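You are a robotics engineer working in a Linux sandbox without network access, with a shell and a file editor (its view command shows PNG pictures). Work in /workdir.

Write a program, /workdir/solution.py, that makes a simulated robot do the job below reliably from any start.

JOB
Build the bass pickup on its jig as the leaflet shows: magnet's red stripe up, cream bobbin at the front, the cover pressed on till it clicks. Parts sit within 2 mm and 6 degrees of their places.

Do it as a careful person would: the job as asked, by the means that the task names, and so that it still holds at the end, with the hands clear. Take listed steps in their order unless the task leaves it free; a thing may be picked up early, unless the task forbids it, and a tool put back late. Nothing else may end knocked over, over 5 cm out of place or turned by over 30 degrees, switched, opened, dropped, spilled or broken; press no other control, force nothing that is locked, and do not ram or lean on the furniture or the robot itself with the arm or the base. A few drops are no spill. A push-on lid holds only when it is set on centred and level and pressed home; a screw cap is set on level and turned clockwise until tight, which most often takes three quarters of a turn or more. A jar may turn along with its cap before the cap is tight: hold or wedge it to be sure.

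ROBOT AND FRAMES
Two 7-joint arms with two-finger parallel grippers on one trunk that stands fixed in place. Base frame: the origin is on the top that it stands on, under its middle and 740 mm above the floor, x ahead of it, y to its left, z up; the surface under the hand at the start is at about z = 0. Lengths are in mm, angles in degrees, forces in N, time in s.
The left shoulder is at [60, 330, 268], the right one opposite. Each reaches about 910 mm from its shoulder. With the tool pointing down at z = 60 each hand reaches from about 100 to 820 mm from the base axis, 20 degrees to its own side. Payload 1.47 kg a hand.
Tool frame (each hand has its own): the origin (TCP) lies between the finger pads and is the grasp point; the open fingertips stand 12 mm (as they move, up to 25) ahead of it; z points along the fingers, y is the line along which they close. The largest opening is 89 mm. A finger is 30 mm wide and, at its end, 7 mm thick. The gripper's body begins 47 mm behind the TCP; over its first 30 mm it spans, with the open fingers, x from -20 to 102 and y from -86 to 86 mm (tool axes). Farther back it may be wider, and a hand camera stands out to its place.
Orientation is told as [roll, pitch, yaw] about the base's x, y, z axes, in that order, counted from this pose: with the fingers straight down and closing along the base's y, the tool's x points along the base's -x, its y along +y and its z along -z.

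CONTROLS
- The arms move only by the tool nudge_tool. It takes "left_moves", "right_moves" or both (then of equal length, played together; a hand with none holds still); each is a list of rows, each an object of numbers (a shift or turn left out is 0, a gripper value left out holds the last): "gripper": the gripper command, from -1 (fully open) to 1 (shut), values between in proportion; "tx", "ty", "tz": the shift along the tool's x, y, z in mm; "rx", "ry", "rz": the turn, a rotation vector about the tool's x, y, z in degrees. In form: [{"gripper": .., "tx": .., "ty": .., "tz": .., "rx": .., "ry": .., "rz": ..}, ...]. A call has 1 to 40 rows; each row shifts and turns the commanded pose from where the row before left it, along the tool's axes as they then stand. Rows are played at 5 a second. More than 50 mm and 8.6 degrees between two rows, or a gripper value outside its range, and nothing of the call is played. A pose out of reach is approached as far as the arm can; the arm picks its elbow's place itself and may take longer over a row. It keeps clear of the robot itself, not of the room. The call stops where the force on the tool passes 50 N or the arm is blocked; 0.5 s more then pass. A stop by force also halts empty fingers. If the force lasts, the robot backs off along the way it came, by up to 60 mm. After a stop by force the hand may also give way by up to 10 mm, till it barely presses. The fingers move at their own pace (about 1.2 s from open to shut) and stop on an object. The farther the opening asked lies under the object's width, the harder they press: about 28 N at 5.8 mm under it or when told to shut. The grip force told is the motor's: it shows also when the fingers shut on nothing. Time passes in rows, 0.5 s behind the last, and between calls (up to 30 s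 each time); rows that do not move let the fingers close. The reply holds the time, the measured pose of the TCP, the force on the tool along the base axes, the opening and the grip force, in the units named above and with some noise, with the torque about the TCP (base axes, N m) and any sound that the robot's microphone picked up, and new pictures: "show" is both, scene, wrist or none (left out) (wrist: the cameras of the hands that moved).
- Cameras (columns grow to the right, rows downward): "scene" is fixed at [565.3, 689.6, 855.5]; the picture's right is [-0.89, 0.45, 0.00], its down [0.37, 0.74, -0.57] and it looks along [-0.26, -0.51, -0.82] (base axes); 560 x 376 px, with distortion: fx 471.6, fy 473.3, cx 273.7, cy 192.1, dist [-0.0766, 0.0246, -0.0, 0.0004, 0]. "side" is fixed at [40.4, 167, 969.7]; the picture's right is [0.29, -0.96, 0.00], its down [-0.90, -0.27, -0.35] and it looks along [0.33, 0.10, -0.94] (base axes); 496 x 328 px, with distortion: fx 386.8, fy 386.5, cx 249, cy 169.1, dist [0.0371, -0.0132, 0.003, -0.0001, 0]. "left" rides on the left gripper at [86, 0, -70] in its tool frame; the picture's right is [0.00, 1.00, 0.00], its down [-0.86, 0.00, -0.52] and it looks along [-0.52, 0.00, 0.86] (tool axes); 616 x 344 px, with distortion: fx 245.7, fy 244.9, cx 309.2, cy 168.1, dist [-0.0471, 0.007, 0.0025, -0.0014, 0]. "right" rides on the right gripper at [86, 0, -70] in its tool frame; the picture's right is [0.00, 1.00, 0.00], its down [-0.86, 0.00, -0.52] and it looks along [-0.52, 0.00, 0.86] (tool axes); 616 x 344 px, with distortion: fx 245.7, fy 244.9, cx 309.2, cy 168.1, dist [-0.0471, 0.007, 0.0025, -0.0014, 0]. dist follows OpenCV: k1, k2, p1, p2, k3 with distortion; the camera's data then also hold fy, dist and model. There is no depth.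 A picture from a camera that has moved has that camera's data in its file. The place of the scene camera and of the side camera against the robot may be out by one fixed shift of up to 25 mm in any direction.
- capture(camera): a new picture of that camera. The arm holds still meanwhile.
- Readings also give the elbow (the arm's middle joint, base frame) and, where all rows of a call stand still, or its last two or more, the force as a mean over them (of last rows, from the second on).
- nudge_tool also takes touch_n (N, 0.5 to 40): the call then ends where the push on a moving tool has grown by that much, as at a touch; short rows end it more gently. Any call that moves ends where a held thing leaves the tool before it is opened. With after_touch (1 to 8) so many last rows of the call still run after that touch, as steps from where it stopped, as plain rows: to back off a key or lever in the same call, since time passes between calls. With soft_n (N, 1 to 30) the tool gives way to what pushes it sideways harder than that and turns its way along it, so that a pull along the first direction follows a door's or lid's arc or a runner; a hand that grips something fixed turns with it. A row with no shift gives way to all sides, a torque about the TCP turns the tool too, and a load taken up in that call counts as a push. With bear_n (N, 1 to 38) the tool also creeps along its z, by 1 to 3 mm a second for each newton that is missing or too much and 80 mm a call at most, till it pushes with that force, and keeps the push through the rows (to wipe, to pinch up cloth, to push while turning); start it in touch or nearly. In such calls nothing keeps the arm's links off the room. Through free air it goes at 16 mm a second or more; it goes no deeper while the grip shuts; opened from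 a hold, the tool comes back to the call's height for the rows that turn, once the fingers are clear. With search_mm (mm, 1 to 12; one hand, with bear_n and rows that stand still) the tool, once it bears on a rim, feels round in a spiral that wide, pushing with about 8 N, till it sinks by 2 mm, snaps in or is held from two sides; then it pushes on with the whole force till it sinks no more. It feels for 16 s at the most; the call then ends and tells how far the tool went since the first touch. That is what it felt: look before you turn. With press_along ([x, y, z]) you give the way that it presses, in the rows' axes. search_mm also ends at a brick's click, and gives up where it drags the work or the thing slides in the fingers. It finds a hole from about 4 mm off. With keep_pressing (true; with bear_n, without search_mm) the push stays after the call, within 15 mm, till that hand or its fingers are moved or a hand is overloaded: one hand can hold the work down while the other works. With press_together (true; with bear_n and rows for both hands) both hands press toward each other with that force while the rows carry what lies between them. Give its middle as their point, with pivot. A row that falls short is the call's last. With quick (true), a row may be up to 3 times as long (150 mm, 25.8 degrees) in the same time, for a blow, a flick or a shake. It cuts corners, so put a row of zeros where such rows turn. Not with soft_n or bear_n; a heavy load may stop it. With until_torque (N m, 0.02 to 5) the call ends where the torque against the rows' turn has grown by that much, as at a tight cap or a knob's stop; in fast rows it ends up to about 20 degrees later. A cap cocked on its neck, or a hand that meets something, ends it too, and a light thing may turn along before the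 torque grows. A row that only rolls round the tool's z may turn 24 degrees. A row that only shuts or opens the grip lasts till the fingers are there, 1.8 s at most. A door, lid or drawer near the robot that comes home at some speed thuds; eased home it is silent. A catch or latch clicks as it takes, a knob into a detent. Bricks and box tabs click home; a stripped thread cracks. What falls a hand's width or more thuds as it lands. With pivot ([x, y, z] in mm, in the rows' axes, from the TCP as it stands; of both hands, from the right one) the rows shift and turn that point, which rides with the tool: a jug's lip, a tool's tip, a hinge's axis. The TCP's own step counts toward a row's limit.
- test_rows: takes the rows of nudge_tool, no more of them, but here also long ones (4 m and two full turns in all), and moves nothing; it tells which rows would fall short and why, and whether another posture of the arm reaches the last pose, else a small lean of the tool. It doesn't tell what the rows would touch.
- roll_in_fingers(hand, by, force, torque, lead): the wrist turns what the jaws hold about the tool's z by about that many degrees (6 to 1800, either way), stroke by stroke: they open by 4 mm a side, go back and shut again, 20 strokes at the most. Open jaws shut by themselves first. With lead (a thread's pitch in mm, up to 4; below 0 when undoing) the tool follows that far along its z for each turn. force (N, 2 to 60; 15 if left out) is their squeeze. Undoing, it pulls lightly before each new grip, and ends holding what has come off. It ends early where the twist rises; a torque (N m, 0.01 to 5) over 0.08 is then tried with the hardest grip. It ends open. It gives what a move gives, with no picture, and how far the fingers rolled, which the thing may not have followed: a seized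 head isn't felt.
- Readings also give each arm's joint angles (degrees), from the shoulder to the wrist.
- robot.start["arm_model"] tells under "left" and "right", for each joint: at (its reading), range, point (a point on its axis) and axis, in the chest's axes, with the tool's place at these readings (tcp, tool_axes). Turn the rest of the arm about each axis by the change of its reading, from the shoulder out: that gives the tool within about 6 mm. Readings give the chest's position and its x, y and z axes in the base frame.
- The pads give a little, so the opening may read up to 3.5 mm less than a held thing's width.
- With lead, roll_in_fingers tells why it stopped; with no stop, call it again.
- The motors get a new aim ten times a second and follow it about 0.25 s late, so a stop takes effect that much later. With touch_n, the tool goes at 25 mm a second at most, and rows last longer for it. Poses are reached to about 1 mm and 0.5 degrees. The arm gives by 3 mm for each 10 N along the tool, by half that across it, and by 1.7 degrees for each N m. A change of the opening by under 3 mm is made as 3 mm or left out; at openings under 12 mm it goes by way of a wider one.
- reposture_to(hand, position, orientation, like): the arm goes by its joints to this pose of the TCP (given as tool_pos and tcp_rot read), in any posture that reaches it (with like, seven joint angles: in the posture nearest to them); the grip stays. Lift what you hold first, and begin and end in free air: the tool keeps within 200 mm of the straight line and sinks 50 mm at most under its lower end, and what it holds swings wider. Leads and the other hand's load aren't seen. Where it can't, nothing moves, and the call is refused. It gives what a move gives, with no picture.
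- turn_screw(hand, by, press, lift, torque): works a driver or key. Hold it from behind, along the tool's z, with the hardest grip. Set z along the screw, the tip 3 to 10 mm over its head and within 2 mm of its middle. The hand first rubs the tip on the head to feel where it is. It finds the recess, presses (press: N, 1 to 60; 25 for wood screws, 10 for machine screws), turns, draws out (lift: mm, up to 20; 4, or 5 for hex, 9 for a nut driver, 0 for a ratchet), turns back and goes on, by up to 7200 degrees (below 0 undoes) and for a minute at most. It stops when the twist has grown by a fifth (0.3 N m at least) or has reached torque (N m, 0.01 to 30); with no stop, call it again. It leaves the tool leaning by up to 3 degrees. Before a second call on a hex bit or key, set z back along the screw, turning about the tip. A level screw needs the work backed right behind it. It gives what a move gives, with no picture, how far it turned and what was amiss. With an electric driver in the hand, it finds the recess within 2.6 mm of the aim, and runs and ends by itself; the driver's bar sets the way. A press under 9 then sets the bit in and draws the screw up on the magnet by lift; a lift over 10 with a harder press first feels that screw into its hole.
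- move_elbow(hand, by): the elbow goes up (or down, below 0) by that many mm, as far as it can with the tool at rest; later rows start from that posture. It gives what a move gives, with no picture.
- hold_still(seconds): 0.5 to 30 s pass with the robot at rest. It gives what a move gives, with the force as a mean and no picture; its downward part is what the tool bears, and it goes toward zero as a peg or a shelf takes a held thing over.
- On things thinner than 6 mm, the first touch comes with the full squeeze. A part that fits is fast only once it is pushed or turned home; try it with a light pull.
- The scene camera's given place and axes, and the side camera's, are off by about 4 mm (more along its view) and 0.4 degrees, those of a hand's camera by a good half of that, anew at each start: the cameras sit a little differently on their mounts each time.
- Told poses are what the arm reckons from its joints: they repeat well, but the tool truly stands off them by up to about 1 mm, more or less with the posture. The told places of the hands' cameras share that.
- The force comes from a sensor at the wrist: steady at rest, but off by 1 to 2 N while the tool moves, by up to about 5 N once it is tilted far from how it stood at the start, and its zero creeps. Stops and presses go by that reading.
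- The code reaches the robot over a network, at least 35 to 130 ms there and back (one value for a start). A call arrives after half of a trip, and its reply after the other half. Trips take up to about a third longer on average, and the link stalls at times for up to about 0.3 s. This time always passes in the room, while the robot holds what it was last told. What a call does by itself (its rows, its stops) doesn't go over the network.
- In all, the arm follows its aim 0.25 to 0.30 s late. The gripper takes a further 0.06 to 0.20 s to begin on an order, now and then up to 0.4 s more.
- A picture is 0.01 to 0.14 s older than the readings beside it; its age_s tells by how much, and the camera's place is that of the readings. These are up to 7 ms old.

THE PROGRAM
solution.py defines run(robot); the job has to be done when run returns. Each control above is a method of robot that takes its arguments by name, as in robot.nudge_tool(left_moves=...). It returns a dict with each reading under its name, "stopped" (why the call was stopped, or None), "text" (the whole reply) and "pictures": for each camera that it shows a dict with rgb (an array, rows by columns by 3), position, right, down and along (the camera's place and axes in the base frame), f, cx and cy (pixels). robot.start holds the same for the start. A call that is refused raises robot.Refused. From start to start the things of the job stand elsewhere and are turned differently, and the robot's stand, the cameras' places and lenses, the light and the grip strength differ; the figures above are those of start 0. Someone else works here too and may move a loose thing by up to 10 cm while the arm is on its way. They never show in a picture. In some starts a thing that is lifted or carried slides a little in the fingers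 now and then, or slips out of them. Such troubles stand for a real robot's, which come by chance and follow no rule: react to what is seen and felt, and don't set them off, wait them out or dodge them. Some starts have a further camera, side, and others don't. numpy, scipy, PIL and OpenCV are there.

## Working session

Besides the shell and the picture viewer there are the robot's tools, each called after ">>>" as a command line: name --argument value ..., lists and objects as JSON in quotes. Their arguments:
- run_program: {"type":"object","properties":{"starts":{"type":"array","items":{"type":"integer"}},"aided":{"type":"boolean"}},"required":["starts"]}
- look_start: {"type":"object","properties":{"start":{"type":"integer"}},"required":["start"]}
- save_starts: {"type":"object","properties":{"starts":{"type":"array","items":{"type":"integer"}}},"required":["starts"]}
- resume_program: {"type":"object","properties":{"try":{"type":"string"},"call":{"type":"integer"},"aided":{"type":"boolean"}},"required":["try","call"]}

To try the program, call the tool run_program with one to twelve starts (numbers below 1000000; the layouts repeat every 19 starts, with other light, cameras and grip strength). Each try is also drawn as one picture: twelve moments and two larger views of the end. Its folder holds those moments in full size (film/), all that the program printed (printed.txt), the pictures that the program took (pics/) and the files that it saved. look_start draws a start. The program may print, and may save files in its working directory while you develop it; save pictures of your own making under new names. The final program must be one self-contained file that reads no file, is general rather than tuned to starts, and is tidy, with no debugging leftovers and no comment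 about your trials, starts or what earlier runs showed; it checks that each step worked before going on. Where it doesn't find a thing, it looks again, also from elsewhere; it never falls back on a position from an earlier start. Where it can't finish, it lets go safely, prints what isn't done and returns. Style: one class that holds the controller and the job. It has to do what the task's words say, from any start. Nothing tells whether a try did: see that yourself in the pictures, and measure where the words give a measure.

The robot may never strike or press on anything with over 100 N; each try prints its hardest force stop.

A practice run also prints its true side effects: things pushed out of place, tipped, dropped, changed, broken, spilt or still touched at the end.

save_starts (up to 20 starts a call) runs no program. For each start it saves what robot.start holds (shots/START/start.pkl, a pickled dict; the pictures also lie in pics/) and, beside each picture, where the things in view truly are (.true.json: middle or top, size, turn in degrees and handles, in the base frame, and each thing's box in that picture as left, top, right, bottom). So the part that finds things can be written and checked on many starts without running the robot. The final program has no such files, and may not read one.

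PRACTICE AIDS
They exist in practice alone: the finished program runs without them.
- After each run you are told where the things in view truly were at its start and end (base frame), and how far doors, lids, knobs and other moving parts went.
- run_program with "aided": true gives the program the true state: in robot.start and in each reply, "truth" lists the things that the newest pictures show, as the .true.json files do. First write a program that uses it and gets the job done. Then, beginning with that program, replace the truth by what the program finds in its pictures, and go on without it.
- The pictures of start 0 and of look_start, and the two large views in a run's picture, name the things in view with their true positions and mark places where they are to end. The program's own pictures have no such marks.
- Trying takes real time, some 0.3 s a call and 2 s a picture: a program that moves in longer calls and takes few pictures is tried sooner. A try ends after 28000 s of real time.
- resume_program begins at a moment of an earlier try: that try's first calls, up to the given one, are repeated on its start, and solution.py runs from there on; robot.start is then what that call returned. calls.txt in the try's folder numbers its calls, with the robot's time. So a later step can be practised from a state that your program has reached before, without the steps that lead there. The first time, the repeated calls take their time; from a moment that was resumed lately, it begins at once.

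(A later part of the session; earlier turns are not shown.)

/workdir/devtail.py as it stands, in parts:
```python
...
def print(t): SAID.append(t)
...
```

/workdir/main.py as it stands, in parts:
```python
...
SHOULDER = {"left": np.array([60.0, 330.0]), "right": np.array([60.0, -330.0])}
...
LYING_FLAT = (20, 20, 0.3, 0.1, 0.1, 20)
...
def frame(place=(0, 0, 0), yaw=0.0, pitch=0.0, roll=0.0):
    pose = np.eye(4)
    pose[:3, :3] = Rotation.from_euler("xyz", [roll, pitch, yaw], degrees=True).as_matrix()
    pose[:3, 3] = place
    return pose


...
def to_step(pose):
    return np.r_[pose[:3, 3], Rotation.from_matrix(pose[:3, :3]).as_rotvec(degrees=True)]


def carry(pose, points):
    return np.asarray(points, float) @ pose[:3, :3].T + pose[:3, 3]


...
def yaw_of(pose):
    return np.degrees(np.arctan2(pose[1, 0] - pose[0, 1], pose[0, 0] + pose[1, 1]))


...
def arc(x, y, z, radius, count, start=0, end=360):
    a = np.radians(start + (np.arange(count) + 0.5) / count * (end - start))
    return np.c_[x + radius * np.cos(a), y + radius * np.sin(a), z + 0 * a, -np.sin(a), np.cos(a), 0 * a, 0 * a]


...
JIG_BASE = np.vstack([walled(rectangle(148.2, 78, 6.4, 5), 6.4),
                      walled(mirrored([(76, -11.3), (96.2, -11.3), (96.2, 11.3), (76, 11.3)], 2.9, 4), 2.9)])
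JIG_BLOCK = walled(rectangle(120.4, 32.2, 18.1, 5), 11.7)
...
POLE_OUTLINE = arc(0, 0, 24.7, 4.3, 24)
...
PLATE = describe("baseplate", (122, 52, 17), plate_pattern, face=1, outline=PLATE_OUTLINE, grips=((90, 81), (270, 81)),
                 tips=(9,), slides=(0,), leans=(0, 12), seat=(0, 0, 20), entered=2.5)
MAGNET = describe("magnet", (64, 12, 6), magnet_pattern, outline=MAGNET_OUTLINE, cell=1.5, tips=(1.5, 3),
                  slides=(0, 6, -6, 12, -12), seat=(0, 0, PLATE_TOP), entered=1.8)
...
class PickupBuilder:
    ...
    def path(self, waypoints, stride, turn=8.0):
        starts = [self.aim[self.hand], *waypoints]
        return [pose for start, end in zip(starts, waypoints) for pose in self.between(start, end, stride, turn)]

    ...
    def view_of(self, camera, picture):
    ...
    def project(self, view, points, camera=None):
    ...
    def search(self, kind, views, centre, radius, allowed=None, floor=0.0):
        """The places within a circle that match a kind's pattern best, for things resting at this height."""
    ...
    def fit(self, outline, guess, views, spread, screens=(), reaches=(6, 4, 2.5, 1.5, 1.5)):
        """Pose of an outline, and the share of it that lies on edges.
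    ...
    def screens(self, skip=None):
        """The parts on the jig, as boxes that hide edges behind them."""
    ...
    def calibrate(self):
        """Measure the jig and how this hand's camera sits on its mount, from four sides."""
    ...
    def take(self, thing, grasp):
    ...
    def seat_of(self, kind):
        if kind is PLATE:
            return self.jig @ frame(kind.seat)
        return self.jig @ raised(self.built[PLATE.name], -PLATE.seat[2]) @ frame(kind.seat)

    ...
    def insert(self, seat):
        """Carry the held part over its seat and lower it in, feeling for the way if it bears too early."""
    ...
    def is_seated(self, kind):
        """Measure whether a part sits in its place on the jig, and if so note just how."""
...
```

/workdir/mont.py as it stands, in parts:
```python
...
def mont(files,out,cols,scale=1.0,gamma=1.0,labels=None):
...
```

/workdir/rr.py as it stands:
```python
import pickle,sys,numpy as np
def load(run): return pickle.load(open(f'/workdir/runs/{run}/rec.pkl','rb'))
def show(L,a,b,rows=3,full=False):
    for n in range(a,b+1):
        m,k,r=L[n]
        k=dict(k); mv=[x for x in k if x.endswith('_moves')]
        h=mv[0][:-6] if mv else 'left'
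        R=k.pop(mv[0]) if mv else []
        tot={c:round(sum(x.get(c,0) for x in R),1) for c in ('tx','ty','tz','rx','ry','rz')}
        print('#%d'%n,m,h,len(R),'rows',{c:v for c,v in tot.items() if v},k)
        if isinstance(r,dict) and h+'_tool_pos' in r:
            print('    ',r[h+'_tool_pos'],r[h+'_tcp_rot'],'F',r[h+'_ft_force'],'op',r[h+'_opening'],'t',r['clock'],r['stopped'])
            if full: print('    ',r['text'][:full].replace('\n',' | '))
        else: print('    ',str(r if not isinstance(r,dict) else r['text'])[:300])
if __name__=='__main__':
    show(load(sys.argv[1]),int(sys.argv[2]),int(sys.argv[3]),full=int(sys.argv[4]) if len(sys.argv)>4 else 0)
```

```bash
cd /workdir; cat >> rr.py <<'E'
def swivel(r,h):
    S=np.array([60,330 if h=='left' else -330,268.]); e=np.array(r[h+'_elbow'])-S
    from scipy.spatial.transform import Rotation
    R=Rotation.from_euler('xyz',r[h+'_tcp_rot'],degrees=True).as_matrix()
    w=np.array(r[h+'_tool_pos'])+R@[0,0,300.]-S; u=w/np.linalg.norm(w)
    up=np.array([0,0,1.])-u*u[2]; up/=np.linalg.norm(up); side=np.cross(up,u)
    return np.degrees(np.arctan2(e@side,e@up))
E
python - <<'E'
from rr import *
for run,a,b in (('016_start8',0,82),('016_start15',0,83)):
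    L=load(run); last=99; print(run)
    for n in range(a,b):
        r=L[n][2]
        if isinstance(r,dict) and 'left_elbow' in r:
            s=swivel(r,'left')
            if abs(s-last)>4: print(n,round(s),r['left_tool_pos'],r['left_tcp_rot'],np.round(r['left_joint angles']).astype(int).tolist(),np.round(r['left_elbow']).astype(int).tolist()); last=s
import glob
for run in (0,1,2,3,6,7):
    L=load('016_start%d'%run); h='right' if run==6 else 'left'
    print(run,[round(swivel(r,h)) for m,k,r in L[::25] if isinstance(r,dict) and 'left_elbow' in r])
print(L[0][2]['arm_model']['left'])
E
```

```text
016_start8
0 2 [411.1, 213.2, 287.6] [0.2, -0.1, -0.2] [24, -21, -5, 128, -2, 73, -160] [10, 358, 560]
1 -3 [411.1, 213.6, 288.1] [0.0, -0.1, 89.8] [11, -21, 6, 128, 2, 73, -74] [3, 335, 560]
2 -9 [411.2, 213.5, 287.6] [0.1, 0.0, 179.8] [-2, -22, 18, 128, 7, 73, 12] [-4, 311, 558]
3 -17 [411.0, 213.4, 287.8] [0.1, 0.0, -90.2] [-20, -26, 32, 128, 14, 75, 96] [-11, 275, 552]
9 -10 [309.7, 12.0, 122.4] [-0.2, -0.1, -96.9] [-18, -9, 70, 139, 12, 45, 126] [48, 274, 560]
10 -5 [310.1, 12.4, 122.3] [-0.1, -0.1, 173.2] [-5, -6, 57, 140, 7, 44, 40] [63, 286, 562]
13 -13 [309.4, 9.6, 247.6] [-0.1, 0.2, 13.0] [7, -17, 40, 127, 12, 67, -125] [7, 302, 560]
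14 -23 [309.7, 9.4, 248.0] [0.1, 0.0, 102.8] [-9, -24, 54, 126, 20, 69, -42] [-20, 273, 549]
15 -42 [309.9, 9.7, 247.4] [0.2, 0.1, -167.0] [-27, -39, 65, 125, 36, 77, 35] [-67, 211, 509]
16 -65 [309.2, 9.5, 247.8] [-0.1, 0.0, -77.0] [-40, -58, 65, 123, 51, 91, 113] [-91, 141, 441]
19 -38 [270.0, 133.4, 97.1] [0.1, -0.2, -179.9] [-15, -44, 63, 160, 48, 56, 7] [-106, 237, 497]
20 -20 [269.8, 133.4, 79.3] [0.1, 0.2, 90.2] [-1, -28, 50, 163, 33, 41, -71] [-45, 289, 543]
24 -14 [264.8, 130.7, 31.3] [-7.4, 0.4, 88.1] [0, -16, 57, 170, 28, 16, -62] [6, 285, 557]
26 -21 [264.3, 131.3, 76.2] [-7.4, 0.3, 88.1] [9, -30, 48, 168, 32, 32, -66] [-62, 309, 539]
27 11 [310.1, 9.1, 73.0] [-0.4, -0.1, 89.4] [-17, 11, 68, 141, -18, 36, -26] [144, 305, 552]
30 15 [310.0, 10.5, 45.0] [-0.6, 2.0, 89.4] [-11, 15, 60, 143, -26, 30, -20] [169, 305, 544]
33 2 [310.6, 10.8, 89.1] [-0.2, 2.2, 89.4] [-28, 2, 79, 143, -1, 35, -38] [102, 294, 560]
35 -29 [309.6, 9.3, 117.6] [-0.1, 0.3, 179.5] [-34, -26, 85, 138, 35, 50, 26] [-15, 216, 533]
37 -9 [358.8, 100.6, 82.0] [-0.2, -0.2, 120.2] [-36, -9, 74, 147, 14, 36, -32] [65, 271, 560]
38 -22 [359.9, 95.7, 74.5] [-1.8, -11.4, 128.0] [-66, -21, 106, 136, 20, 51, -28] [59, 202, 537]
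40 -26 [360.4, 95.7, 31.8] [-1.4, -10.8, 128.0] [-76, -26, 117, 137, 29, 45, -34] [68, 171, 520]
43 -19 [360.4, 95.8, 95.5] [-1.4, -10.7, 128.0] [-60, -18, 98, 136, 17, 53, -26] [56, 221, 545]
45 -41 [309.3, 9.9, 116.6] [-0.1, 0.0, -142.2] [-37, -38, 85, 136, 47, 58, 55] [-50, 181, 501]
46 -51 [357.0, 100.5, 162.1] [0.1, 0.2, -82.8] [-43, -49, 71, 138, 49, 71, 96] [-61, 151, 473]
47 -30 [357.1, 100.3, 161.3] [-0.3, -0.2, -172.6] [-30, -30, 64, 140, 32, 59, 20] [-26, 225, 533]
48 -17 [357.3, 100.1, 161.5] [-0.1, -0.3, 97.3] [-13, -20, 50, 142, 18, 53, -60] [4, 276, 555]
49 -10 [357.3, 100.2, 161.3] [0.2, 0.0, 7.4] [2, -16, 35, 142, 11, 52, -144] [21, 301, 562]
50 4 [418.6, 109.2, 96.8] [-0.1, -0.2, -160.0] [-17, 5, 48, 137, -5, 40, 55] [127, 309, 557]
51 9 [418.0, 109.2, 80.1] [0.0, -0.1, 109.9] [-26, 10, 57, 138, -13, 38, -29] [148, 323, 552]
53 15 [418.2, 109.1, 38.7] [-0.7, 0.0, 114.1] [-18, 17, 48, 138, -26, 32, -15] [186, 330, 538]
57 6 [309.6, 10.4, 74.4] [-0.1, 0.0, 179.4] [-4, 6, 56, 141, -9, 36, 58] [124, 291, 556]
59 11 [311.1, 10.5, 50.3] [0.1, 0.4, 179.5] [-1, 12, 51, 142, -18, 32, 65] [152, 290, 548]
62 1 [310.8, 9.9, 95.1] [0.1, 0.5, 179.6] [-6, 1, 58, 141, -2, 38, 53] [96, 289, 561]
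67 -5 [309.8, 10.1, 117.0] [0.1, 0.0, 179.5] [-10, -5, 62, 140, 6, 43, 46] [67, 284, 562]
68 -20 [309.8, 10.1, 162.4] [0.1, -0.2, -97.5] [-18, -19, 67, 136, 22, 54, 117] [1, 260, 551]
69 -10 [309.8, 9.4, 162.7] [-0.1, 0.0, 172.6] [-1, -12, 52, 136, 12, 52, 36] [34, 288, 562]
71 -5 [309.7, 10.0, 162.0] [0.1, 0.2, -7.3] [20, -8, 31, 136, 6, 51, -140] [53, 304, 564]
74 -10 [309.7, 9.6, 162.3] [0.2, 0.1, 172.8] [0, -12, 51, 136, 12, 51, 36] [33, 289, 562]
75 -18 [309.9, 9.7, 162.5] [-0.1, -0.2, -97.4] [-16, -18, 66, 136, 21, 54, 118] [6, 264, 553]
76 32 [539.9, 7.5, 161.6] [-0.2, -0.2, -78.9] [-8, 35, 52, 95, -30, 65, 154] [258, 315, 490]
77 47 [540.0, 7.4, 162.0] [0.0, 0.0, -169.0] [-16, 45, 67, 94, -43, 72, 71] [285, 344, 462]
78 62 [539.7, 7.1, 162.2] [0.2, 0.0, 100.9] [-20, 55, 79, 92, -55, 80, -13] [310, 365, 426]
79 74 [540.0, 8.1, 162.0] [0.0, 0.2, 10.8] [-21, 65, 88, 91, -65, 88, -100] [327, 376, 391]
016_start15
0 17 [361.2, 151.6, 328.1] [0.0, 0.0, 0.0] [65, -29, -26, 124, -12, 82, -137] [38, 430, 548]
1 7 [361.2, 151.3, 328.0] [0.0, 0.0, 89.8] [45, -26, -11, 125, -5, 81, -54] [10, 394, 554]
2 -1 [361.2, 151.7, 328.2] [0.1, -0.1, -180.0] [29, -25, 2, 125, 1, 80, 30] [-8, 366, 556]
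3 -9 [361.0, 151.7, 327.8] [0.0, -0.2, -90.1] [12, -26, 14, 125, 6, 81, 114] [-24, 335, 553]
7 5 [460.3, 326.4, 294.5] [0.2, 0.0, 179.4] [17, -16, -15, 122, -4, 74, 3] [34, 352, 564]
8 15 [319.4, 633.8, 294.5] [-0.1, 0.0, -130.7] [-6, -20, -38, 122, -12, 75, 11] [-4, 356, 558]
0 [-1, 2, 1, 6, -1, 3, 19, 10, 4, -1, 6, 12, 39, 3, 39, 13]
1 [-8, 5, -7, 8, 26, -3, 6, 11, 71, 18, 5, 41, -4, 10, 55, 18, 5, 28, 8]
2 [-13, -5, -9, 0, 1, 14, 43, -2, 7, 0, 2, 8, 13, 5, 16, 18, 40, 30, -2, 18]
3 [-9, -6, 23, -1, -5, 2, 1, 5, -1, 3, 14, 10, 3, -2, 5]
6 [15, 0, -54, -46, -57, -48, -31, -55, -41]
7 [-6, -8, 5, -29, 0, 1, 35, -1, -2, 3, 15, -2, 19, -19, -27, -62]
{'at': [-44.95, -22.3, 11.18, 117.78, 4.25, 84.18, 145.09], 'range': [[-175.0, 175.0], [-116.0, 118.0], [-175.0, 175.0], [-3.0, 181.0], [-175.0, 175.0], [-95.0, 178.0], [-175.0, 175.0]], 'point': [[60.0, 330.0, 0.0], [60.0, 330.0, 0.0], [-18.7, 251.5, 271.1], [22.2, 277.9, 290.7], [311.0, 473.3, 332.7], [311.0, 473.3, 332.7], [373.2, 516.8, 235.6]], 'axis': [[0.0, 0.0, -1.0], [-0.7065, 0.7077, 0.0], [0.2685, 0.2681, -0.9252], [-0.5661, 0.821, 0.0736], [-0.8147, -0.5709, 0.1019], [-0.5739, 0.8189, -0.0002], [0.0002, 0.0004, 1.0]], 'slides': [False, False, False, False, False, False, False], 'tcp': [373.2, 516.8, 85.8], 'tool_axes': [[-1.0, -0.0019, 0.0002], [-0.0019, 1.0, -0.0004], [-0.0002, -0.0004, -1.0]]}
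```

```bash
cd /workdir; awk '/fit_part\(basep/{c++} c>=1 && c<=2' runs/016_start7/trace.txt | grep -v "choose\|things\|align" | head -24 | cut -c1-170; echo; awk '/fit_part\(magnet/{c++} c>=1 && c<=3' runs/016_start3/trace.txt | grep -v "things\|align\|c=[01]\.[0-9]*>$" | head -40 | cut -c1-170
```

```text
fit_part(baseplate False) #16 t57 r164
 measure(<baseplate [330.7,348.6,0.0,0.0,0.0,140.0] s=0.81> <[330.7,348.6,24.0,0.0,0.0,-130.0] c=0.04>) #16 t57 r164
  search([v17 v18]) -> [<baseplate [330.7,346.6,0.0,0.0,0.0,140.0] s=0.38>]
  fit([v17 v18]) -> [[329.4,348.0,-0.2,0.0,0.0,137.0] 0.52]
  fit([v17 v18]) -> [[329.4,348.0,-0.2,0.1,0.3,137.0] 0.53]
  fit([v17 v18]) -> [[329.4,348.0,-0.2,0.1,0.3,137.0] 0.53]
  fit([v17 v18]) -> [[329.4,348.0,-0.2,-0.3,0.4,137.0] 0.53]
 take(<baseplate [329.4,348.0,-0.2,0.0,0.0,137.0] s=0.81> <[329.4,348.0,23.9,0.0,-0.0,-133.0] c=0.04>) #18 t71 r200
  play#21 ['touch_n'] [329.4,348.0,23.6,-0.1,0.0,-133.2] F[-0.1,-0.3,0.3] op88.9 gf0  
  play#22 [] [329.8,347.9,24.2,0.0,0.0,-133.3] F[-0.6,-0.3,1.8] op0.0 gf20  
  play#23 [] [330.1,348.2,23.6,0.0,0.0,-133.2] F[-0.1,-0.5,-0.2] op88.1 gf0  
  !! the baseplate is not between the fingers #23 t81 r226
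recover() #23 t81 r226
fit_part(baseplate True) #24 t82 r229
 is_seated(baseplate) #24 t82 r229
  search([v25 v26]) -> []
 is_seated -> False
 survey([329.4,348.0]) #26 t88 r245
 measure(<baseplate [317.4,418.0,0.0,0.0,0.0,140.0] s=0.83> <[317.4,418.0,24.0,0.0,0.0,-130.0] c=0.01>) #30 t103 r285
  search([v31 v32]) -> [<baseplate [315.4,418.0,0.0,0.0,0.0,140.0] s=0.85>]
  fit([v31 v32]) -> [[316.0,418.2,-0.2,-0.0,0.0,137.1] 1.00]
  fit([v31 v32]) -> [[315.9,418.2,-0.3,0.0,0.1,137.1] 1.00]
 take(<baseplate [316.0,418.2,-0.2,-0.0,0.0,137.1] s=0.83> <[316.0,418.2,23.8,0.0,0.0,-132.9] c=0.01>) #32 t115 r316
  play#35 ['touch_n'] [315.9,418.2,24.3,0.0,-0.1,-133.0] F[-0.3,-0.1,-0.1] op88.1 gf0  

fit_part(magnet False) #35 t98 r285
 measure(<magnet [409.8,129.1,0.0,0.0,0.0,150.0] s=0.61> <[404.6,132.1,26.1,0.0,0.0,150.0] c=1.00>) #35 t98 r285
  search([v37 v38]) -> [<magnet [408.3,129.1,0.0,0.0,0.0,150.0] s=0.69>]
  fit([v37 v38]) -> [[408.9,128.1,0.4,0.0,0.0,149.0] 0.64]
  fit([v37 v38]) -> [[409.4,128.7,2.3,1.6,5.0,151.0] 0.87]
 take(<magnet [409.4,128.7,2.3,1.6,5.0,151.0] s=0.61> <[402.5,133.3,27.7,1.6,5.0,151.0] c=1.00>) #38 t104 r301
  play#41 ['touch_n'] [403.2,132.8,33.2,1.7,4.9,151.0] F[-0.1,0.1,0.9] op19.2 gf0 the force on the tool changed by as much as  
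  play#42 ['touch_n'] [403.6,132.3,33.2,1.7,5.0,150.9] F[-0.2,0.2,1.5] op19.2 gf0 the force on the tool changed by as much as  
  !! the fingers met something beside the magnet #42 t110 r319
recover() #42 t110 r319
fit_part(magnet True) #43 t112 r323
 is_seated(magnet) #43 t112 r323
  search([v44 v45]) -> []
 is_seated -> False
 survey([409.4,128.7]) #45 t118 r340
 choose() -> <[400.5,134.7,26.1,0.0,0.0,150.0] c=2.39>
 measure(<magnet [410.9,128.7,0.0,0.0,0.0,150.0] s=0.63> <[400.5,134.7,26.1,0.0,0.0,150.0] c=2.39>) #53 t132 r379
  search([v55 v56]) -> [<magnet [409.4,128.7,0.0,0.0,0.0,150.0] s=0.68>]
  fit([v55 v56]) -> [[409.7,128.7,0.4,0.0,0.0,151.0] 0.73]
  fit([v55 v56]) -> [[409.4,128.9,1.1,2.5,4.5,151.9] 0.84]
 take(<magnet [409.4,128.9,1.1,2.5,4.5,151.9] s=0.63> <[402.9,133.6,26.6,2.5,4.5,151.9] c=1.31>) #56 t141 r400
  play#59 ['touch_n'] [403.7,133.1,33.0,2.5,4.7,151.7] F[0.0,0.5,1.3] op19.2 gf0 the force on the tool changed by as much as  
  play#60 ['touch_n'] [403.8,132.4,32.8,2.6,5.0,151.6] F[-0.2,0.2,1.4] op19.2 gf0 the force on the tool changed by as much as  
  !! the fingers met something beside the magnet #60 t147 r419
recover() #60 t147 r419
fit_part(magnet True) #61 t149 r423
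 is_seated(magnet) #61 t149 r423
  search([v62 v63]) -> []
 is_seated -> False
 survey([409.4,128.9]) #63 t155 r437
 survey([352.8,198.1]) #71 t169 r471
 survey([190.4,35.2]) #75 t184 r508
 survey([412.6,-24.0]) #83 t200 r555
 survey([575.0,138.9]) #91 t215 r599
 survey([515.2,361.0]) #99 t232 r643
 survey([292.9,420.2]) #103 t248 r686
 survey([130.5,257.3]) #107 t264 r728
 choose() -> <[399.1,136.1,26.1,0.0,0.0,150.0] c=7.62>
 measure(<magnet [409.5,130.1,0.0,0.0,0.0,150.0] s=0.39> <[399.1,136.1,26.1,0.0,0.0,150.0] c=7.62>) #115 t280 r776
  search([v117 v118]) -> [<magnet [411.0,128.6,0.0,0.0,0.0,150.0] s=0.69>]
```

```bash
cd /workdir; cat >> rr.py <<'E'
def pic(L,n):
    p=L[n][2]['pictures']; return np.asarray(list(p.values())[0]['rgb'])
E
sed -n 1,12p mont.py; python - <<'E'
from rr import *
from mont import mont
L=load('016_start3'); ns=[n for n in range(33,43) if isinstance(L[n][2],dict) and L[n][2].get('pictures')]; print(ns)
A=[pic(L,n)[60:300,150:470] for n in ns[-2:]]
L=load('016_start8'); A+=[pic(L,63)[120:280,200:420],pic(L,64)[120:280,200:420]]
import cv2
A=[cv2.resize(a,(480,360),interpolation=cv2.INTER_CUBIC) for a in A]
mont(A,'view/a.png',2,1)
E
```

```text
import cv2,sys,numpy as np
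def mont(files,out,cols,scale=1.0,gamma=1.0,labels=None):
    ims=[cv2.imread(f) if isinstance(f,str) else f for f in files]
    ims=[cv2.resize(i,None,fx=scale,fy=scale,interpolation=cv2.INTER_CUBIC) if i is not None else np.zeros((10,10,3),np.uint8) for i in ims]
    h=max(i.shape[0] for i in ims);w=max(i.shape[1] for i in ims)
    rows=(len(ims)+cols-1)//cols
    M=np.zeros((rows*h,cols*w,3),np.uint8)
    for k,i in enumerate(ims):
        if gamma!=1: i=(255*(i/255.)**gamma).astype(np.uint8)
        i=np.ascontiguousarray(i)
        if labels: cv2.putText(i,str(labels[k]),(4,16),0,0.55,(0,255,255),1)
        M[k//cols*h:k//cols*h+i.shape[0],k%cols*w:k%cols*w+i.shape[1]]=i
[34, 35, 37, 38]
```

View /workdir/view/a.png

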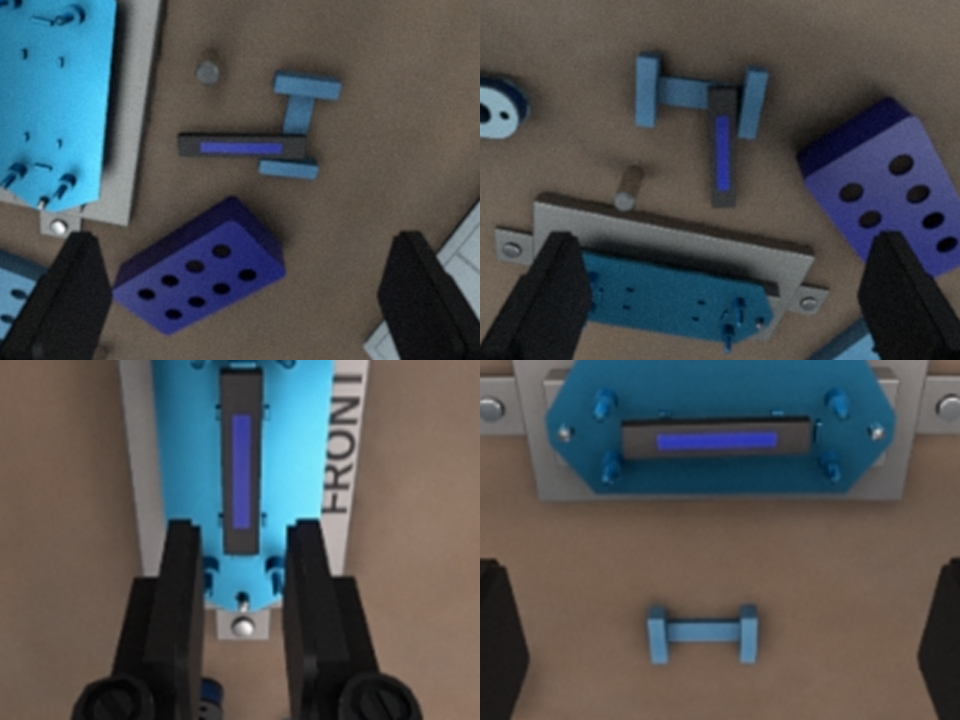

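```bash
cd /workdir
cat >> rr.py <<'E'
def bgr(a): return np.ascontiguousarray(a[...,::-1])
E
cat > off.py <<'E'
import re,numpy as np,importlib
from types import SimpleNamespace
from rr import *
import main as M
from main import *
from scipy.spatial.transform import Rotation
def fm(T): return np.round(np.r_[T[:3,3],Rotation.from_matrix(T[:3,:3]).as_euler('xyz',degrees=True)],1).tolist()
def P(t):
    v=[float(x) for x in t.split(',')] if isinstance(t,str) else t
    return frame(v[:3],v[5],v[4],v[3])
class Off:
    def __init__(s,run):
        s.L=load(run); s.T=open(f'/workdir/runs/{run}/trace.txt').read().split('\n')
        b=s.b=PickupBuilder(SimpleNamespace(start=s.L[0][2]))
        b.leaflet=P(re.search(r'<leaflet \[(.*?)\]','\n'.join(s.T)).group(1))
        i=next(i for i,t in enumerate(s.T) if 'calibrate()' in t); t=next(t for t in s.T[i:] if 'fit([' in t)
        vs=s.views(t); b.hand=vs[0].camera; b.jig=P(re.search(r'\[\[(.*?)\]',t).group(1))
        pose,q=b.fit(np.r_[JIG_BASE,JIG_BLOCK],b.jig,vs,LYING_FLAT+(3,3,3,.3,.3,.3),b.screens(),(10,7,5,4,3,2,1.5,1.5))
        b.jig=frame((*pose[:2,3],0),yaw_of(pose))
    def V(s,n):
        r=s.L[n][2]; s.b.readings.update(r); h=[h for h in r['pictures'] if h in SHOULDER][0]
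        return s.b.view_of(h,r['pictures'][h])
    def views(s,t): return [s.V(int(n)) for n in re.findall(r'v(\d+)',t.split('->')[0])]
E
cat > /tmp/a.py <<'E'
import sys; sys.path.insert(0,'/workdir')
from off import *
for st in (0,1,2,7,6,8):
    o=Off('016_start%d'%st); b=o.b; T=o.T
    i=next(i for i,t in enumerate(T) if 'is_seated -> True' in t); pl=inv(b.jig)@P(re.search(r'\[\[(.*?)\]',T[i-1]).group(1))
    b.built[PLATE.name]=frame((*pl[:2,3],20),yaw_of(pl)); print('start',st,'plate',fm(pl))
    c=0
    for i,t in enumerate(T):
        if 'take(<magnet' in t: z0=float(re.search(r'\[(.*?)\]',t).group(1).split(',')[2]); g=None
        if 'gf2' in t and 'op12' in t and '[] ' in t: g=float(re.search(r'\] \[(.*?)\]',t).group(1).split(',')[2])
        if 'hold change' in t: hc=t.split()[-1]; plays=[]
        if 'play#' in t and 'op12' in t and "['" in t and 'hc' in dir(): plays.append(('S' if 'search' in t else 't')+'%.1f'%(float(re.search(r"\] \[(.*?)\]",t).group(1).split(',')[2])-g+z0-21.6))
        if 'is_seated(magnet' in t and 'play#' in T[i-1] and 'recover' not in T[i-2] and c<5:
            c+=1; tt=next(x for x in T[i:] if 'search(' in x); vs=o.views(tt); seat=b.seat_of(MAGNET)
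            pose,q=b.fit(MAGNET.outline,seat,vs,(3,3,3,2,3,3),b.screens(),(4,3,2,1.5,1.5))
            print('  ',hc,plays,np.round(to_step(inv(seat)@pose),1).tolist(),round(q,2))
E
python /tmp/a.py
```

```text
start 0 plate [0.3, 0.3, 19.9, 0.7, 0.4, -0.2]
   [-1.5,-0.3,-2.3,0.0,0.6,0.1] ['t2.6', 't2.6'] [-1.5, 0.8, 1.2, 1.4, 2.9, 0.0] 0.94
   [-1.5,-0.8,-1.7,0.0,0.9,-0.0] ['t2.5', 't2.3'] [-2.2, 0.7, 0.9, 1.2, 2.6, 0.2] 0.95
   [-1.4,-0.6,-1.6,0.0,1.1,0.1] ['t2.0', 't2.2'] [-2.0, 0.8, 1.1, 1.6, 2.8, 0.2] 0.93
   [-1.6,-0.6,-1.8,0.0,0.7,0.1] ['t3.5', 't3.4'] [-2.1, 0.9, 1.5, 1.2, 2.7, 0.3] 0.9
   [-1.8,-0.6,-1.8,0.0,0.7,0.1] ['t3.4', 't3.0'] [-2.0, 0.7, 1.4, 0.7, 3.0, 0.2] 0.87
start 1 plate [0.2, 0.4, 19.7, 0.9, 0.4, -0.2]
   [0.1,-0.3,-1.4,0.0,-0.2,-0.1] ['t3.4', 't3.4'] [-1.3, 0.6, 1.3, 0.5, 3.2, -0.1] 0.89
   [-0.2,0.3,0.1,-0.0,-0.5,-0.1] ['t-0.2', 't-0.2'] [-0.1, 1.0, 0.6, 0.6, 0.4, 0.1] 0.71
   [-0.2,0.2,-0.9,-0.0,-0.5,-0.0] ['t0.3', 't0.3'] [-0.2, 0.7, -0.1, 0.3, -0.0, 0.3] 0.74
   [-0.4,0.1,-0.6,-0.0,-0.2,-0.0] ['t0.3', 't0.2'] [-0.5, 0.7, -0.0, 0.5, -0.1, 0.1] 0.77
   [-0.0,0.1,-0.4,-0.0,0.3,0.1] ['t0.4', 't0.3'] [-0.5, 0.5, -0.0, 1.0, 0.3, 0.1] 0.84
start 2 plate [0.5, 0.2, 20.3, 0.1, 0.8, -0.4]
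   [0.0,-0.0,-0.6,0.0,0.6,0.0] [] [0.1, 0.4, 2.0, 0.6, -2.1, -0.4] 0.85
   [-0.9,0.0,-1.2,-0.0,-0.0,-0.1] [] [-0.7, 0.7, -0.2, 1.0, 0.8, -0.5] 0.86
   [-1.1,-0.1,-1.4,0.0,1.2,0.0] [] [-1.2, 0.3, 1.2, 0.5, 3.0, 0.1] 0.87
   [-0.8,0.1,-0.5,0.0,0.4,-0.1] [] [-0.9, 0.7, 0.3, 0.7, 0.7, -0.2] 0.82
   [-1.0,-0.2,-1.1,0.0,0.6,-0.1] [] [-1.4, 0.2, -0.1, 1.1, 0.1, -0.1] 0.83
start 7 plate [0.8, 0.2, 20.3, -0.5, 0.3, 0.3]
   [1.4,0.1,-1.5,-0.0,-0.7,-0.1] ['t2.5', 't2.5'] [-0.5, 0.7, 0.3, 0.7, -0.4, 0.1] 0.83
   [-0.8,-0.3,-1.7,0.0,0.2,-0.1] ['t3.1', 't2.5'] [-1.6, 0.4, 2.2, 0.6, 2.2, -0.1] 0.82
   [1.5,-0.1,-1.1,0.0,-0.3,-0.3] ['t0.5', 't0.5'] [-0.5, 0.5, 0.6, 0.8, -0.3, 0.0] 0.8
   [-0.4,-0.4,-0.2,0.0,0.2,-0.0] ['t2.6', 't2.4', 'S0.0'] [-0.2, -0.6, 0.3, 1.1, 0.1, -0.4] 0.89
start 6 plate [-0.1, -0.0, 19.8, 0.4, 0.1, -0.0]
   [-1.1,-0.3,-1.8,0.0,0.3,-0.0] [] [-0.6, 0.1, 0.1, 0.7, 0.0, -0.1] 0.85
start 8 plate [-0.1, 0.2, 19.5, 1.0, -0.2, 0.1]
   [1.1,0.3,-1.2,-0.0,-0.5,-0.1] ['t2.6', 't2.3'] [1.8, 0.6, 1.4, -0.0, -3.1, -0.2] 0.94
```

```bash
cd /workdir; awk '/fit_part\(cream/{c++} c>=1' runs/016_start6/trace.txt | grep -v "things\|align\|c=[01]\.[0-9]*>$\|is_filled\|^ *insert\|^ *take\|^ *measure\|op16\.[0-9] gf0\|is_seated(" | sed 's/the force on the tool changed by as much as/TOUCH/; s/,0.0,0.0,0.0\]/]/g' | cut -c1-130 | head -130
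```

```text
fit_part(cream bobbin False) #64 t137 r406
  search([v65 v66]) -> [<cream bobbin [330.5,-59.8,0.0,0.0,0.0,120.0] s=0.81>]
  fit([v65 v66]) -> [[329.8,-59.6,-0.1,0.0,-0.0,120.2] 0.89]
  fit([v65 v66]) -> [[329.3,-59.9,-0.2,2.4,-0.1,120.2] 0.95]
  play#69 ['touch_n'] [330.5,-59.1,29.2,-2.4,0.2,-59.9] F[0.2,0.3,-0.2] op28.9 gf0  
  play#70 [] [330.6,-59.1,29.4,-2.4,0.2,-59.4] F[0.5,0.3,0.1] op22.9 gf28  
  fit([v73]) -> [[248.5,-258.2,49.0,-0.1,-0.3,90.5] 0.91]
  hold change [0.7,-0.3,0.2,-0.0,-0.4,0.5]
  play#75 ['touch_n'] [248.6,-259.7,57.6,0.1,-0.3,-90.0] F[0.2,0.2,0.4] op22.9 gf28 TOUCH  
  play#76 ['touch_n'] [248.7,-259.6,57.6,0.1,-0.3,-89.9] F[0.0,0.3,0.6] op22.9 gf28 TOUCH  
 play#77 [] [248.7,-259.6,57.5,0.1,-0.3,-89.9] F[0.1,0.4,-0.1] op29.2 gf0  
  search([v79 v81]) -> [<cream bobbin [248.9,-259.8,28.0,0.0,0.0,90.0] s=0.47>]
  fit([v79 v81]) -> [[249.6,-259.5,28.1,0.3,0.4,-89.9] 0.95]
 is_seated -> True
fit_part(black bobbin False) #81 t170 r547
  search([v84 v85]) -> [<black bobbin [198.5,-95.8,0.0,0.0,0.0,90.0] s=0.83>]
  fit([v84 v85]) -> [[197.8,-95.4,-0.4,-0.0,-0.0,86.4] 0.90]
  fit([v84 v85]) -> [[197.6,-95.5,-0.7,0.3,-0.2,86.3] 0.95]
  play#89 ['touch_n'] [197.9,-95.7,33.4,-0.3,0.3,-93.6] F[0.2,0.4,0.0] op29.6 gf0  
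  play#90 [] [197.9,-95.6,33.5,-0.3,0.3,-93.6] F[-0.1,0.3,0.5] op22.6 gf28  
  fit([v93]) -> [[272.0,-259.9,58.0,0.1,-0.4,90.3] 0.89]
  hold change [0.1,-0.7,0.4,0.0,-0.3,0.3]
  play#95 ['touch_n'] [271.8,-259.7,73.1,0.1,-0.4,-90.4] F[0.3,0.4,-0.4] op22.6 gf28 TOUCH  
  play#96 ['touch_n'] [271.8,-259.6,66.2,-0.2,0.2,-89.9] F[0.6,0.2,0.9] op22.6 gf28 TOUCH  
  play#97 ['touch_n'] [271.6,-259.4,66.3,0.1,0.0,-90.0] F[0.4,0.3,0.7] op22.6 gf28 TOUCH  
 play#98 [] [271.4,-259.4,66.3,0.1,0.0,-90.0] F[0.2,0.3,0.3] op29.2 gf0  
  search([v100 v102]) -> [<black bobbin [272.1,-259.7,28.0,0.0,0.0,90.0] s=0.37>]
  fit([v100 v102]) -> [[272.0,-259.6,27.9,1.0,0.5,-90.2] 0.89]
 is_seated -> True
survey([260.5,-259.8] 200 280) #102 t202 r683
fit_pole(0 False) #110 t218 r727
  search([v111]) -> [<pole [293.5,-151.8,0.0] s=0.98>]
  fit([v111]) -> [[292.8,-152.7,0.0,0.0,-0.0,0.0] 0.67]
  play#115 [] [293.1,-152.5,38.9,0.0,0.3,-140.3] F[0.2,0.2,0.2] op9.6 gf28  
  play#120 ['touch_n'] [250.1,-230.5,80.0,0.1,0.3,-89.9] F[0.2,0.1,0.6] op9.6 gf28 TOUCH  
  play#121 ['touch_n'] [250.1,-230.4,80.0,0.1,0.4,-89.9] F[0.3,0.4,0.4] op9.6 gf28 TOUCH  
  play#122 ['bear_n', 'search_mm', 'press_along'] [248.2,-229.6,66.3,-0.3,-0.2,-90.0] F[0.3,0.2,0.7] op9.6 gf28 it sank and bears 
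  search([v125]) -> [<pole [248.6,-231.0,21.6] s=0.39>]
  fit([v125]) -> [[249.6,-231.1,21.6,-0.0,0.0,-89.9] 0.83]
fit_pole(1 False) #125 t247 r841
  search([v127]) -> [<pole [173.5,-246.8,0.0] s=1.00>]
  fit([v127]) -> [[172.3,-246.9,0.0,-0.0,-0.0,-0.0] 0.79]
  play#131 [] [175.3,-243.9,40.5,0.0,-12.0,-140.0] F[0.1,0.3,0.2] op9.6 gf28  
  play#136 ['touch_n'] [250.0,-245.6,81.7,-0.2,-11.9,-90.0] F[0.2,0.0,0.6] op9.6 gf28 TOUCH  
  play#137 ['touch_n'] [250.4,-245.4,81.8,-0.2,-11.9,-90.0] F[0.1,0.0,0.8] op9.6 gf28 TOUCH  
  play#138 ['bear_n', 'search_mm', 'press_along'] [248.2,-244.9,68.9,-0.0,-12.0,-89.6] F[0.1,-0.2,1.1] op9.2 gf28 it sank and bear
  search([v141]) -> [<pole [248.6,-249.0,21.6] s=0.36>]
  fit([v141]) -> [[249.4,-250.0,21.6,-0.0,-0.0,-89.9] 0.58]
fit_pole(2 False) #141 t275 r953
  search([v143]) -> [<pole [180.5,-175.8,0.0] s=0.99>]
  fit([v143]) -> [[179.6,-176.6,0.0,0.0,-0.0,0.0] 0.50]
  play#147 [] [182.2,-172.1,39.7,-0.1,-11.7,-119.9] F[0.2,0.1,0.1] op9.6 gf28  
  play#152 ['touch_n'] [249.6,-263.2,79.6,-0.0,-11.6,-89.9] F[0.5,0.2,-0.1] op9.6 gf28 TOUCH  
  play#153 ['touch_n'] [249.3,-263.9,68.8,-0.1,-11.6,-89.9] F[-0.5,0.3,0.6] op9.6 gf28 TOUCH  
  play#154 ['touch_n'] [249.4,-263.8,68.7,-0.1,-11.6,-89.9] F[-1.2,-0.6,3.5] op9.6 gf28  
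 play#155 [] [249.6,-263.7,68.7,-0.1,-11.6,-89.9] F[-0.6,0.0,3.3] op15.9 gf0  
  search([v157]) -> [<pole [249.6,-268.0,21.6] s=0.39>]
  fit([v157]) -> [[250.2,-268.6,21.6,-0.0,-0.0,-89.9] 0.92]
fit_pole(3 False) #157 t298 r1039
  search([v159]) -> [<pole [370.5,-364.8,0.0] s=1.00>]
  fit([v159]) -> [[369.8,-364.6,0.0,-0.0,-0.0,0.0] 0.83]
  play#162 ['touch_n'] [369.7,-364.7,39.8,0.2,-0.2,180.0] F[0.2,0.1,0.2] op15.9 gf0  
  play#163 [] [369.6,-364.7,39.8,-0.3,-0.1,180.0] F[0.3,0.1,0.1] op9.2 gf28  
  play#168 ['touch_n'] [249.8,-287.6,80.1,-0.3,-0.2,-89.9] F[-0.3,0.2,-0.2] op9.2 gf28 TOUCH  
  play#169 ['touch_n'] [249.7,-287.9,67.8,-0.4,-0.1,-89.9] F[-2.5,2.0,1.1] op9.2 gf28  
  search([v172]) -> [<pole [249.7,-289.0,21.6] s=0.40>]
  fit([v172]) -> [[249.9,-289.3,21.6,-0.0,0.0,-89.9] 0.71]
fit_pole(4 False) #172 t322 r1121
  search([v174]) -> [<pole [381.5,-147.8,0.0] s=0.99>]
  fit([v174]) -> [[381.4,-148.2,-0.0,0.0,-0.0,0.0] 0.67]
  play#178 [] [380.8,-147.8,40.0,0.3,-0.2,-160.0] F[0.3,0.2,0.3] op9.2 gf28  
  play#182 ['touch_n'] [271.9,-231.6,68.3,0.4,0.2,-89.9] F[0.3,0.3,0.0] op9.2 gf28  
  search([v185]) -> [<pole [272.1,-231.1,21.6] s=0.38>]
  fit([v185]) -> [[272.6,-231.3,21.6,-0.0,-0.0,-90.2] 0.92]
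fit_pole(5 False) #185 t344 r1196
  search([v187]) -> [<pole [434.5,-203.8,0.0] s=0.99>]
  fit([v187]) -> [[433.8,-204.5,0.0,0.0,-0.0,-0.0] 0.88]
  play#191 [] [434.0,-204.5,38.9,0.1,-0.0,-159.8] F[0.2,0.0,0.2] op9.2 gf28  
  play#196 ['touch_n'] [272.6,-250.1,66.3,0.2,0.3,-90.2] F[0.2,0.6,0.5] op9.2 gf28  
  search([v199]) -> [<pole [275.1,-250.1,21.6] s=0.18> <pole [267.1,-256.1,21.6] s=0.16>]
  fit([v199]) -> [[273.2,-250.7,21.6,-0.0,-0.0,-90.2] 0.83]
fit_pole(6 False) #199 t366 r1278
  search([v201]) -> [<pole [154.5,-492.8,0.0] s=0.95>]
  fit([v201]) -> [[154.5,-492.8,-0.0,-0.0,-0.0,0.0] 0.50]
  play#205 [] [156.9,-497.7,39.9,-0.2,-11.8,120.3] F[0.2,0.2,0.4] op9.6 gf27  
  play#210 ['touch_n'] [272.6,-263.6,68.9,-0.3,-11.7,-90.3] F[0.2,0.1,0.6] op9.6 gf28 TOUCH  
  play#211 ['touch_n'] [272.7,-263.6,68.9,-0.3,-11.7,-90.2] F[-0.7,-0.5,3.6] op9.6 gf28  
 play#212 [] [273.2,-263.4,69.0,-0.3,-11.7,-90.2] F[0.4,0.1,2.9] op15.9 gf0  
  search([v214]) -> [<pole [274.0,-268.1,21.6] s=0.25> <pole [266.0,-274.1,21.6] s=0.19>]
  fit([v214]) -> [[272.6,-268.8,21.6,-0.0,-0.0,-90.2] 0.79]
fit_pole(7 False) #214 t394 r1385
  search([v215]) -> [<pole [176.5,-573.8,0.0] s=1.00>]
  fit([v215]) -> [[176.5,-573.5,-0.0,-0.0,-0.0,0.0] 0.62]
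  play#218 ['touch_n'] [176.0,-573.4,39.6,0.1,0.2,120.1] F[0.2,0.2,0.3] op15.9 gf0  
  play#219 [] [176.0,-573.4,39.6,0.1,0.2,120.1] F[0.1,0.1,0.3] op9.2 gf28  
  play#224 ['touch_n'] [273.1,-288.5,66.5,0.2,0.0,-90.3] F[0.1,0.1,0.2] op9.2 gf28  
  search([v227]) -> [<pole [267.9,-290.1,21.6] s=0.23> <pole [276.9,-287.1,21.6] s=0.17>]
  fit([v227]) -> [[273.3,-287.9,21.6,-0.0,-0.0,-90.2] 0.92]
fit_part(cover False) #227 t420 r1462
 survey([260.5,-259.8]) #227 t420 r1462
 survey([261.1,-489.8]) #235 t435 r1498
  search([v240 v241]) -> [<cover [329.1,-433.8,0.0,0.0,0.0,10.0] s=0.62>]
  fit([v240 v241]) -> [[328.2,-431.6,-0.1,0.0,-0.0,5.3] 0.93]
  fit([v240 v241]) -> [[328.2,-431.5,-0.2,0.1,-0.2,5.3] 0.92]
  play#244 ['touch_n'] [328.4,-431.0,30.3,0.4,0.2,-174.6] F[0.2,0.2,0.0] op58.8 gf0  
  play#245 [] [328.4,-431.0,30.3,0.4,0.2,-174.6] F[0.1,0.1,0.3] op52.2 gf27  
  fit([v248]) -> [[261.3,-260.1,57.7,0.2,-0.6,90.1] 0.94]
  hold change [-0.2,-0.6,-0.4,0.1,-0.3,-0.0]
  play#250 ['touch_n'] [260.5,-258.9,53.9,0.5,0.0,-89.9] F[0.1,0.0,1.9] op52.2 gf28 TOUCH  
  play#251 ['touch_n'] [260.2,-258.9,53.9,0.5,0.2,-89.9] F[-0.4,0.2,1.5] op52.2 gf27 TOUCH  
 press_home() #251 t479 r1653
  play#252 [] [260.7,-259.1,53.8,0.5,0.2,-89.9] F[-1.8,-0.6,6.8] op52.2 gf27  
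  play#253 [] [261.2,-258.8,53.5,0.4,0.2,-90.0] F[-5.1,-1.6,14.2] op52.2 gf27  
  play#254 [] [260.7,-259.0,52.4,0.4,0.2,-90.0] F[-7.0,-2.7,18.4] op52.2 gf27   snap
 play#256 [] [260.6,-259.0,52.4,0.5,0.2,-90.0] F[-0.1,0.3,0.3] op59.2 gf0  
  search([v258 v260]) -> [<cover [260.5,-259.7,21.6,0.0,0.0,90.0] s=0.71>]
  fit([v258 v260]) -> [[261.4,-259.4,21.6,0.6,0.2,-89.9] 0.79]
 is_seated -> True
recover() #260 t493 r1734
 play#261 [] [260.2,-260.0,116.5,0.3,0.0,-179.9] F[0.0,0.4,0.1] op88.8 gf0  
The pickup is built and the cover has clicked.
```

```bash
cd /workdir; cat >> off.py <<'E'
import cv2
from mont import mont
def crop(b,v,centre,half=22,z=9,pts=(),gamma=0.7):
    c=np.round(b.project(v,np.array([centre],float))[0]).astype(int)
    im=cv2.getRectSubPix(np.asarray(v.raw if hasattr(v,'raw') else v.image,np.float32),(2*half+1,2*half+1),tuple(map(float,c)))
    im=bgr(np.clip(255*(np.clip(cv2.resize(im,None,fx=z,fy=z,interpolation=cv2.INTER_CUBIC),0,255)/255)**gamma,0,255).astype(np.uint8))
    for P_,col in pts:
        for p in b.project(v,P_): cv2.circle(im,tuple(np.round((p-c+half+.5)*z-.5).astype(int).tolist()),1,col,-1)
    return im
E
cat > /tmp/a.py <<'E'
import sys; sys.path.insert(0,'/workdir')
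from off import *
o=Off('016_start6'); b=o.b; A=[]
for n,tr,ft in ((111,(291,-153),(292.8,-152.7)),(159,(368,-365),(369.8,-364.6)),(187,(432,-204),(433.8,-204.5)),(215,(176,-573),(176.5,-573.5))):
    v=o.V(n); v.raw=pic(o.L,n)
    A.append(crop(b,v,(*tr,18),17,7,[(carry(frame((*tr,0)),np.r_[arc(0,0,25,4.75,16),arc(0,0,0,4.75,16)][:,:3]),(0,255,0)),(carry(frame((*ft,0)),POLE_OUTLINE[:,:3]),(0,0,255))]))
for n,ft in ((125,(249,-231.5)),(172,(249,-288.5)),(199,(272.2,-250.5)),(227,(272.2,-288.5))):
    v=o.V(n); v.raw=pic(o.L,n)
    A.append(crop(b,v,(*ft,44),17,7,[(carry(frame((*ft,21.6)),arc(0,0,25,4.75,16)[:,:3]),(0,255,0))]))
mont(A,'view/a.png',4,1)
E
python /tmp/a.py
```

```text
(no output)
```

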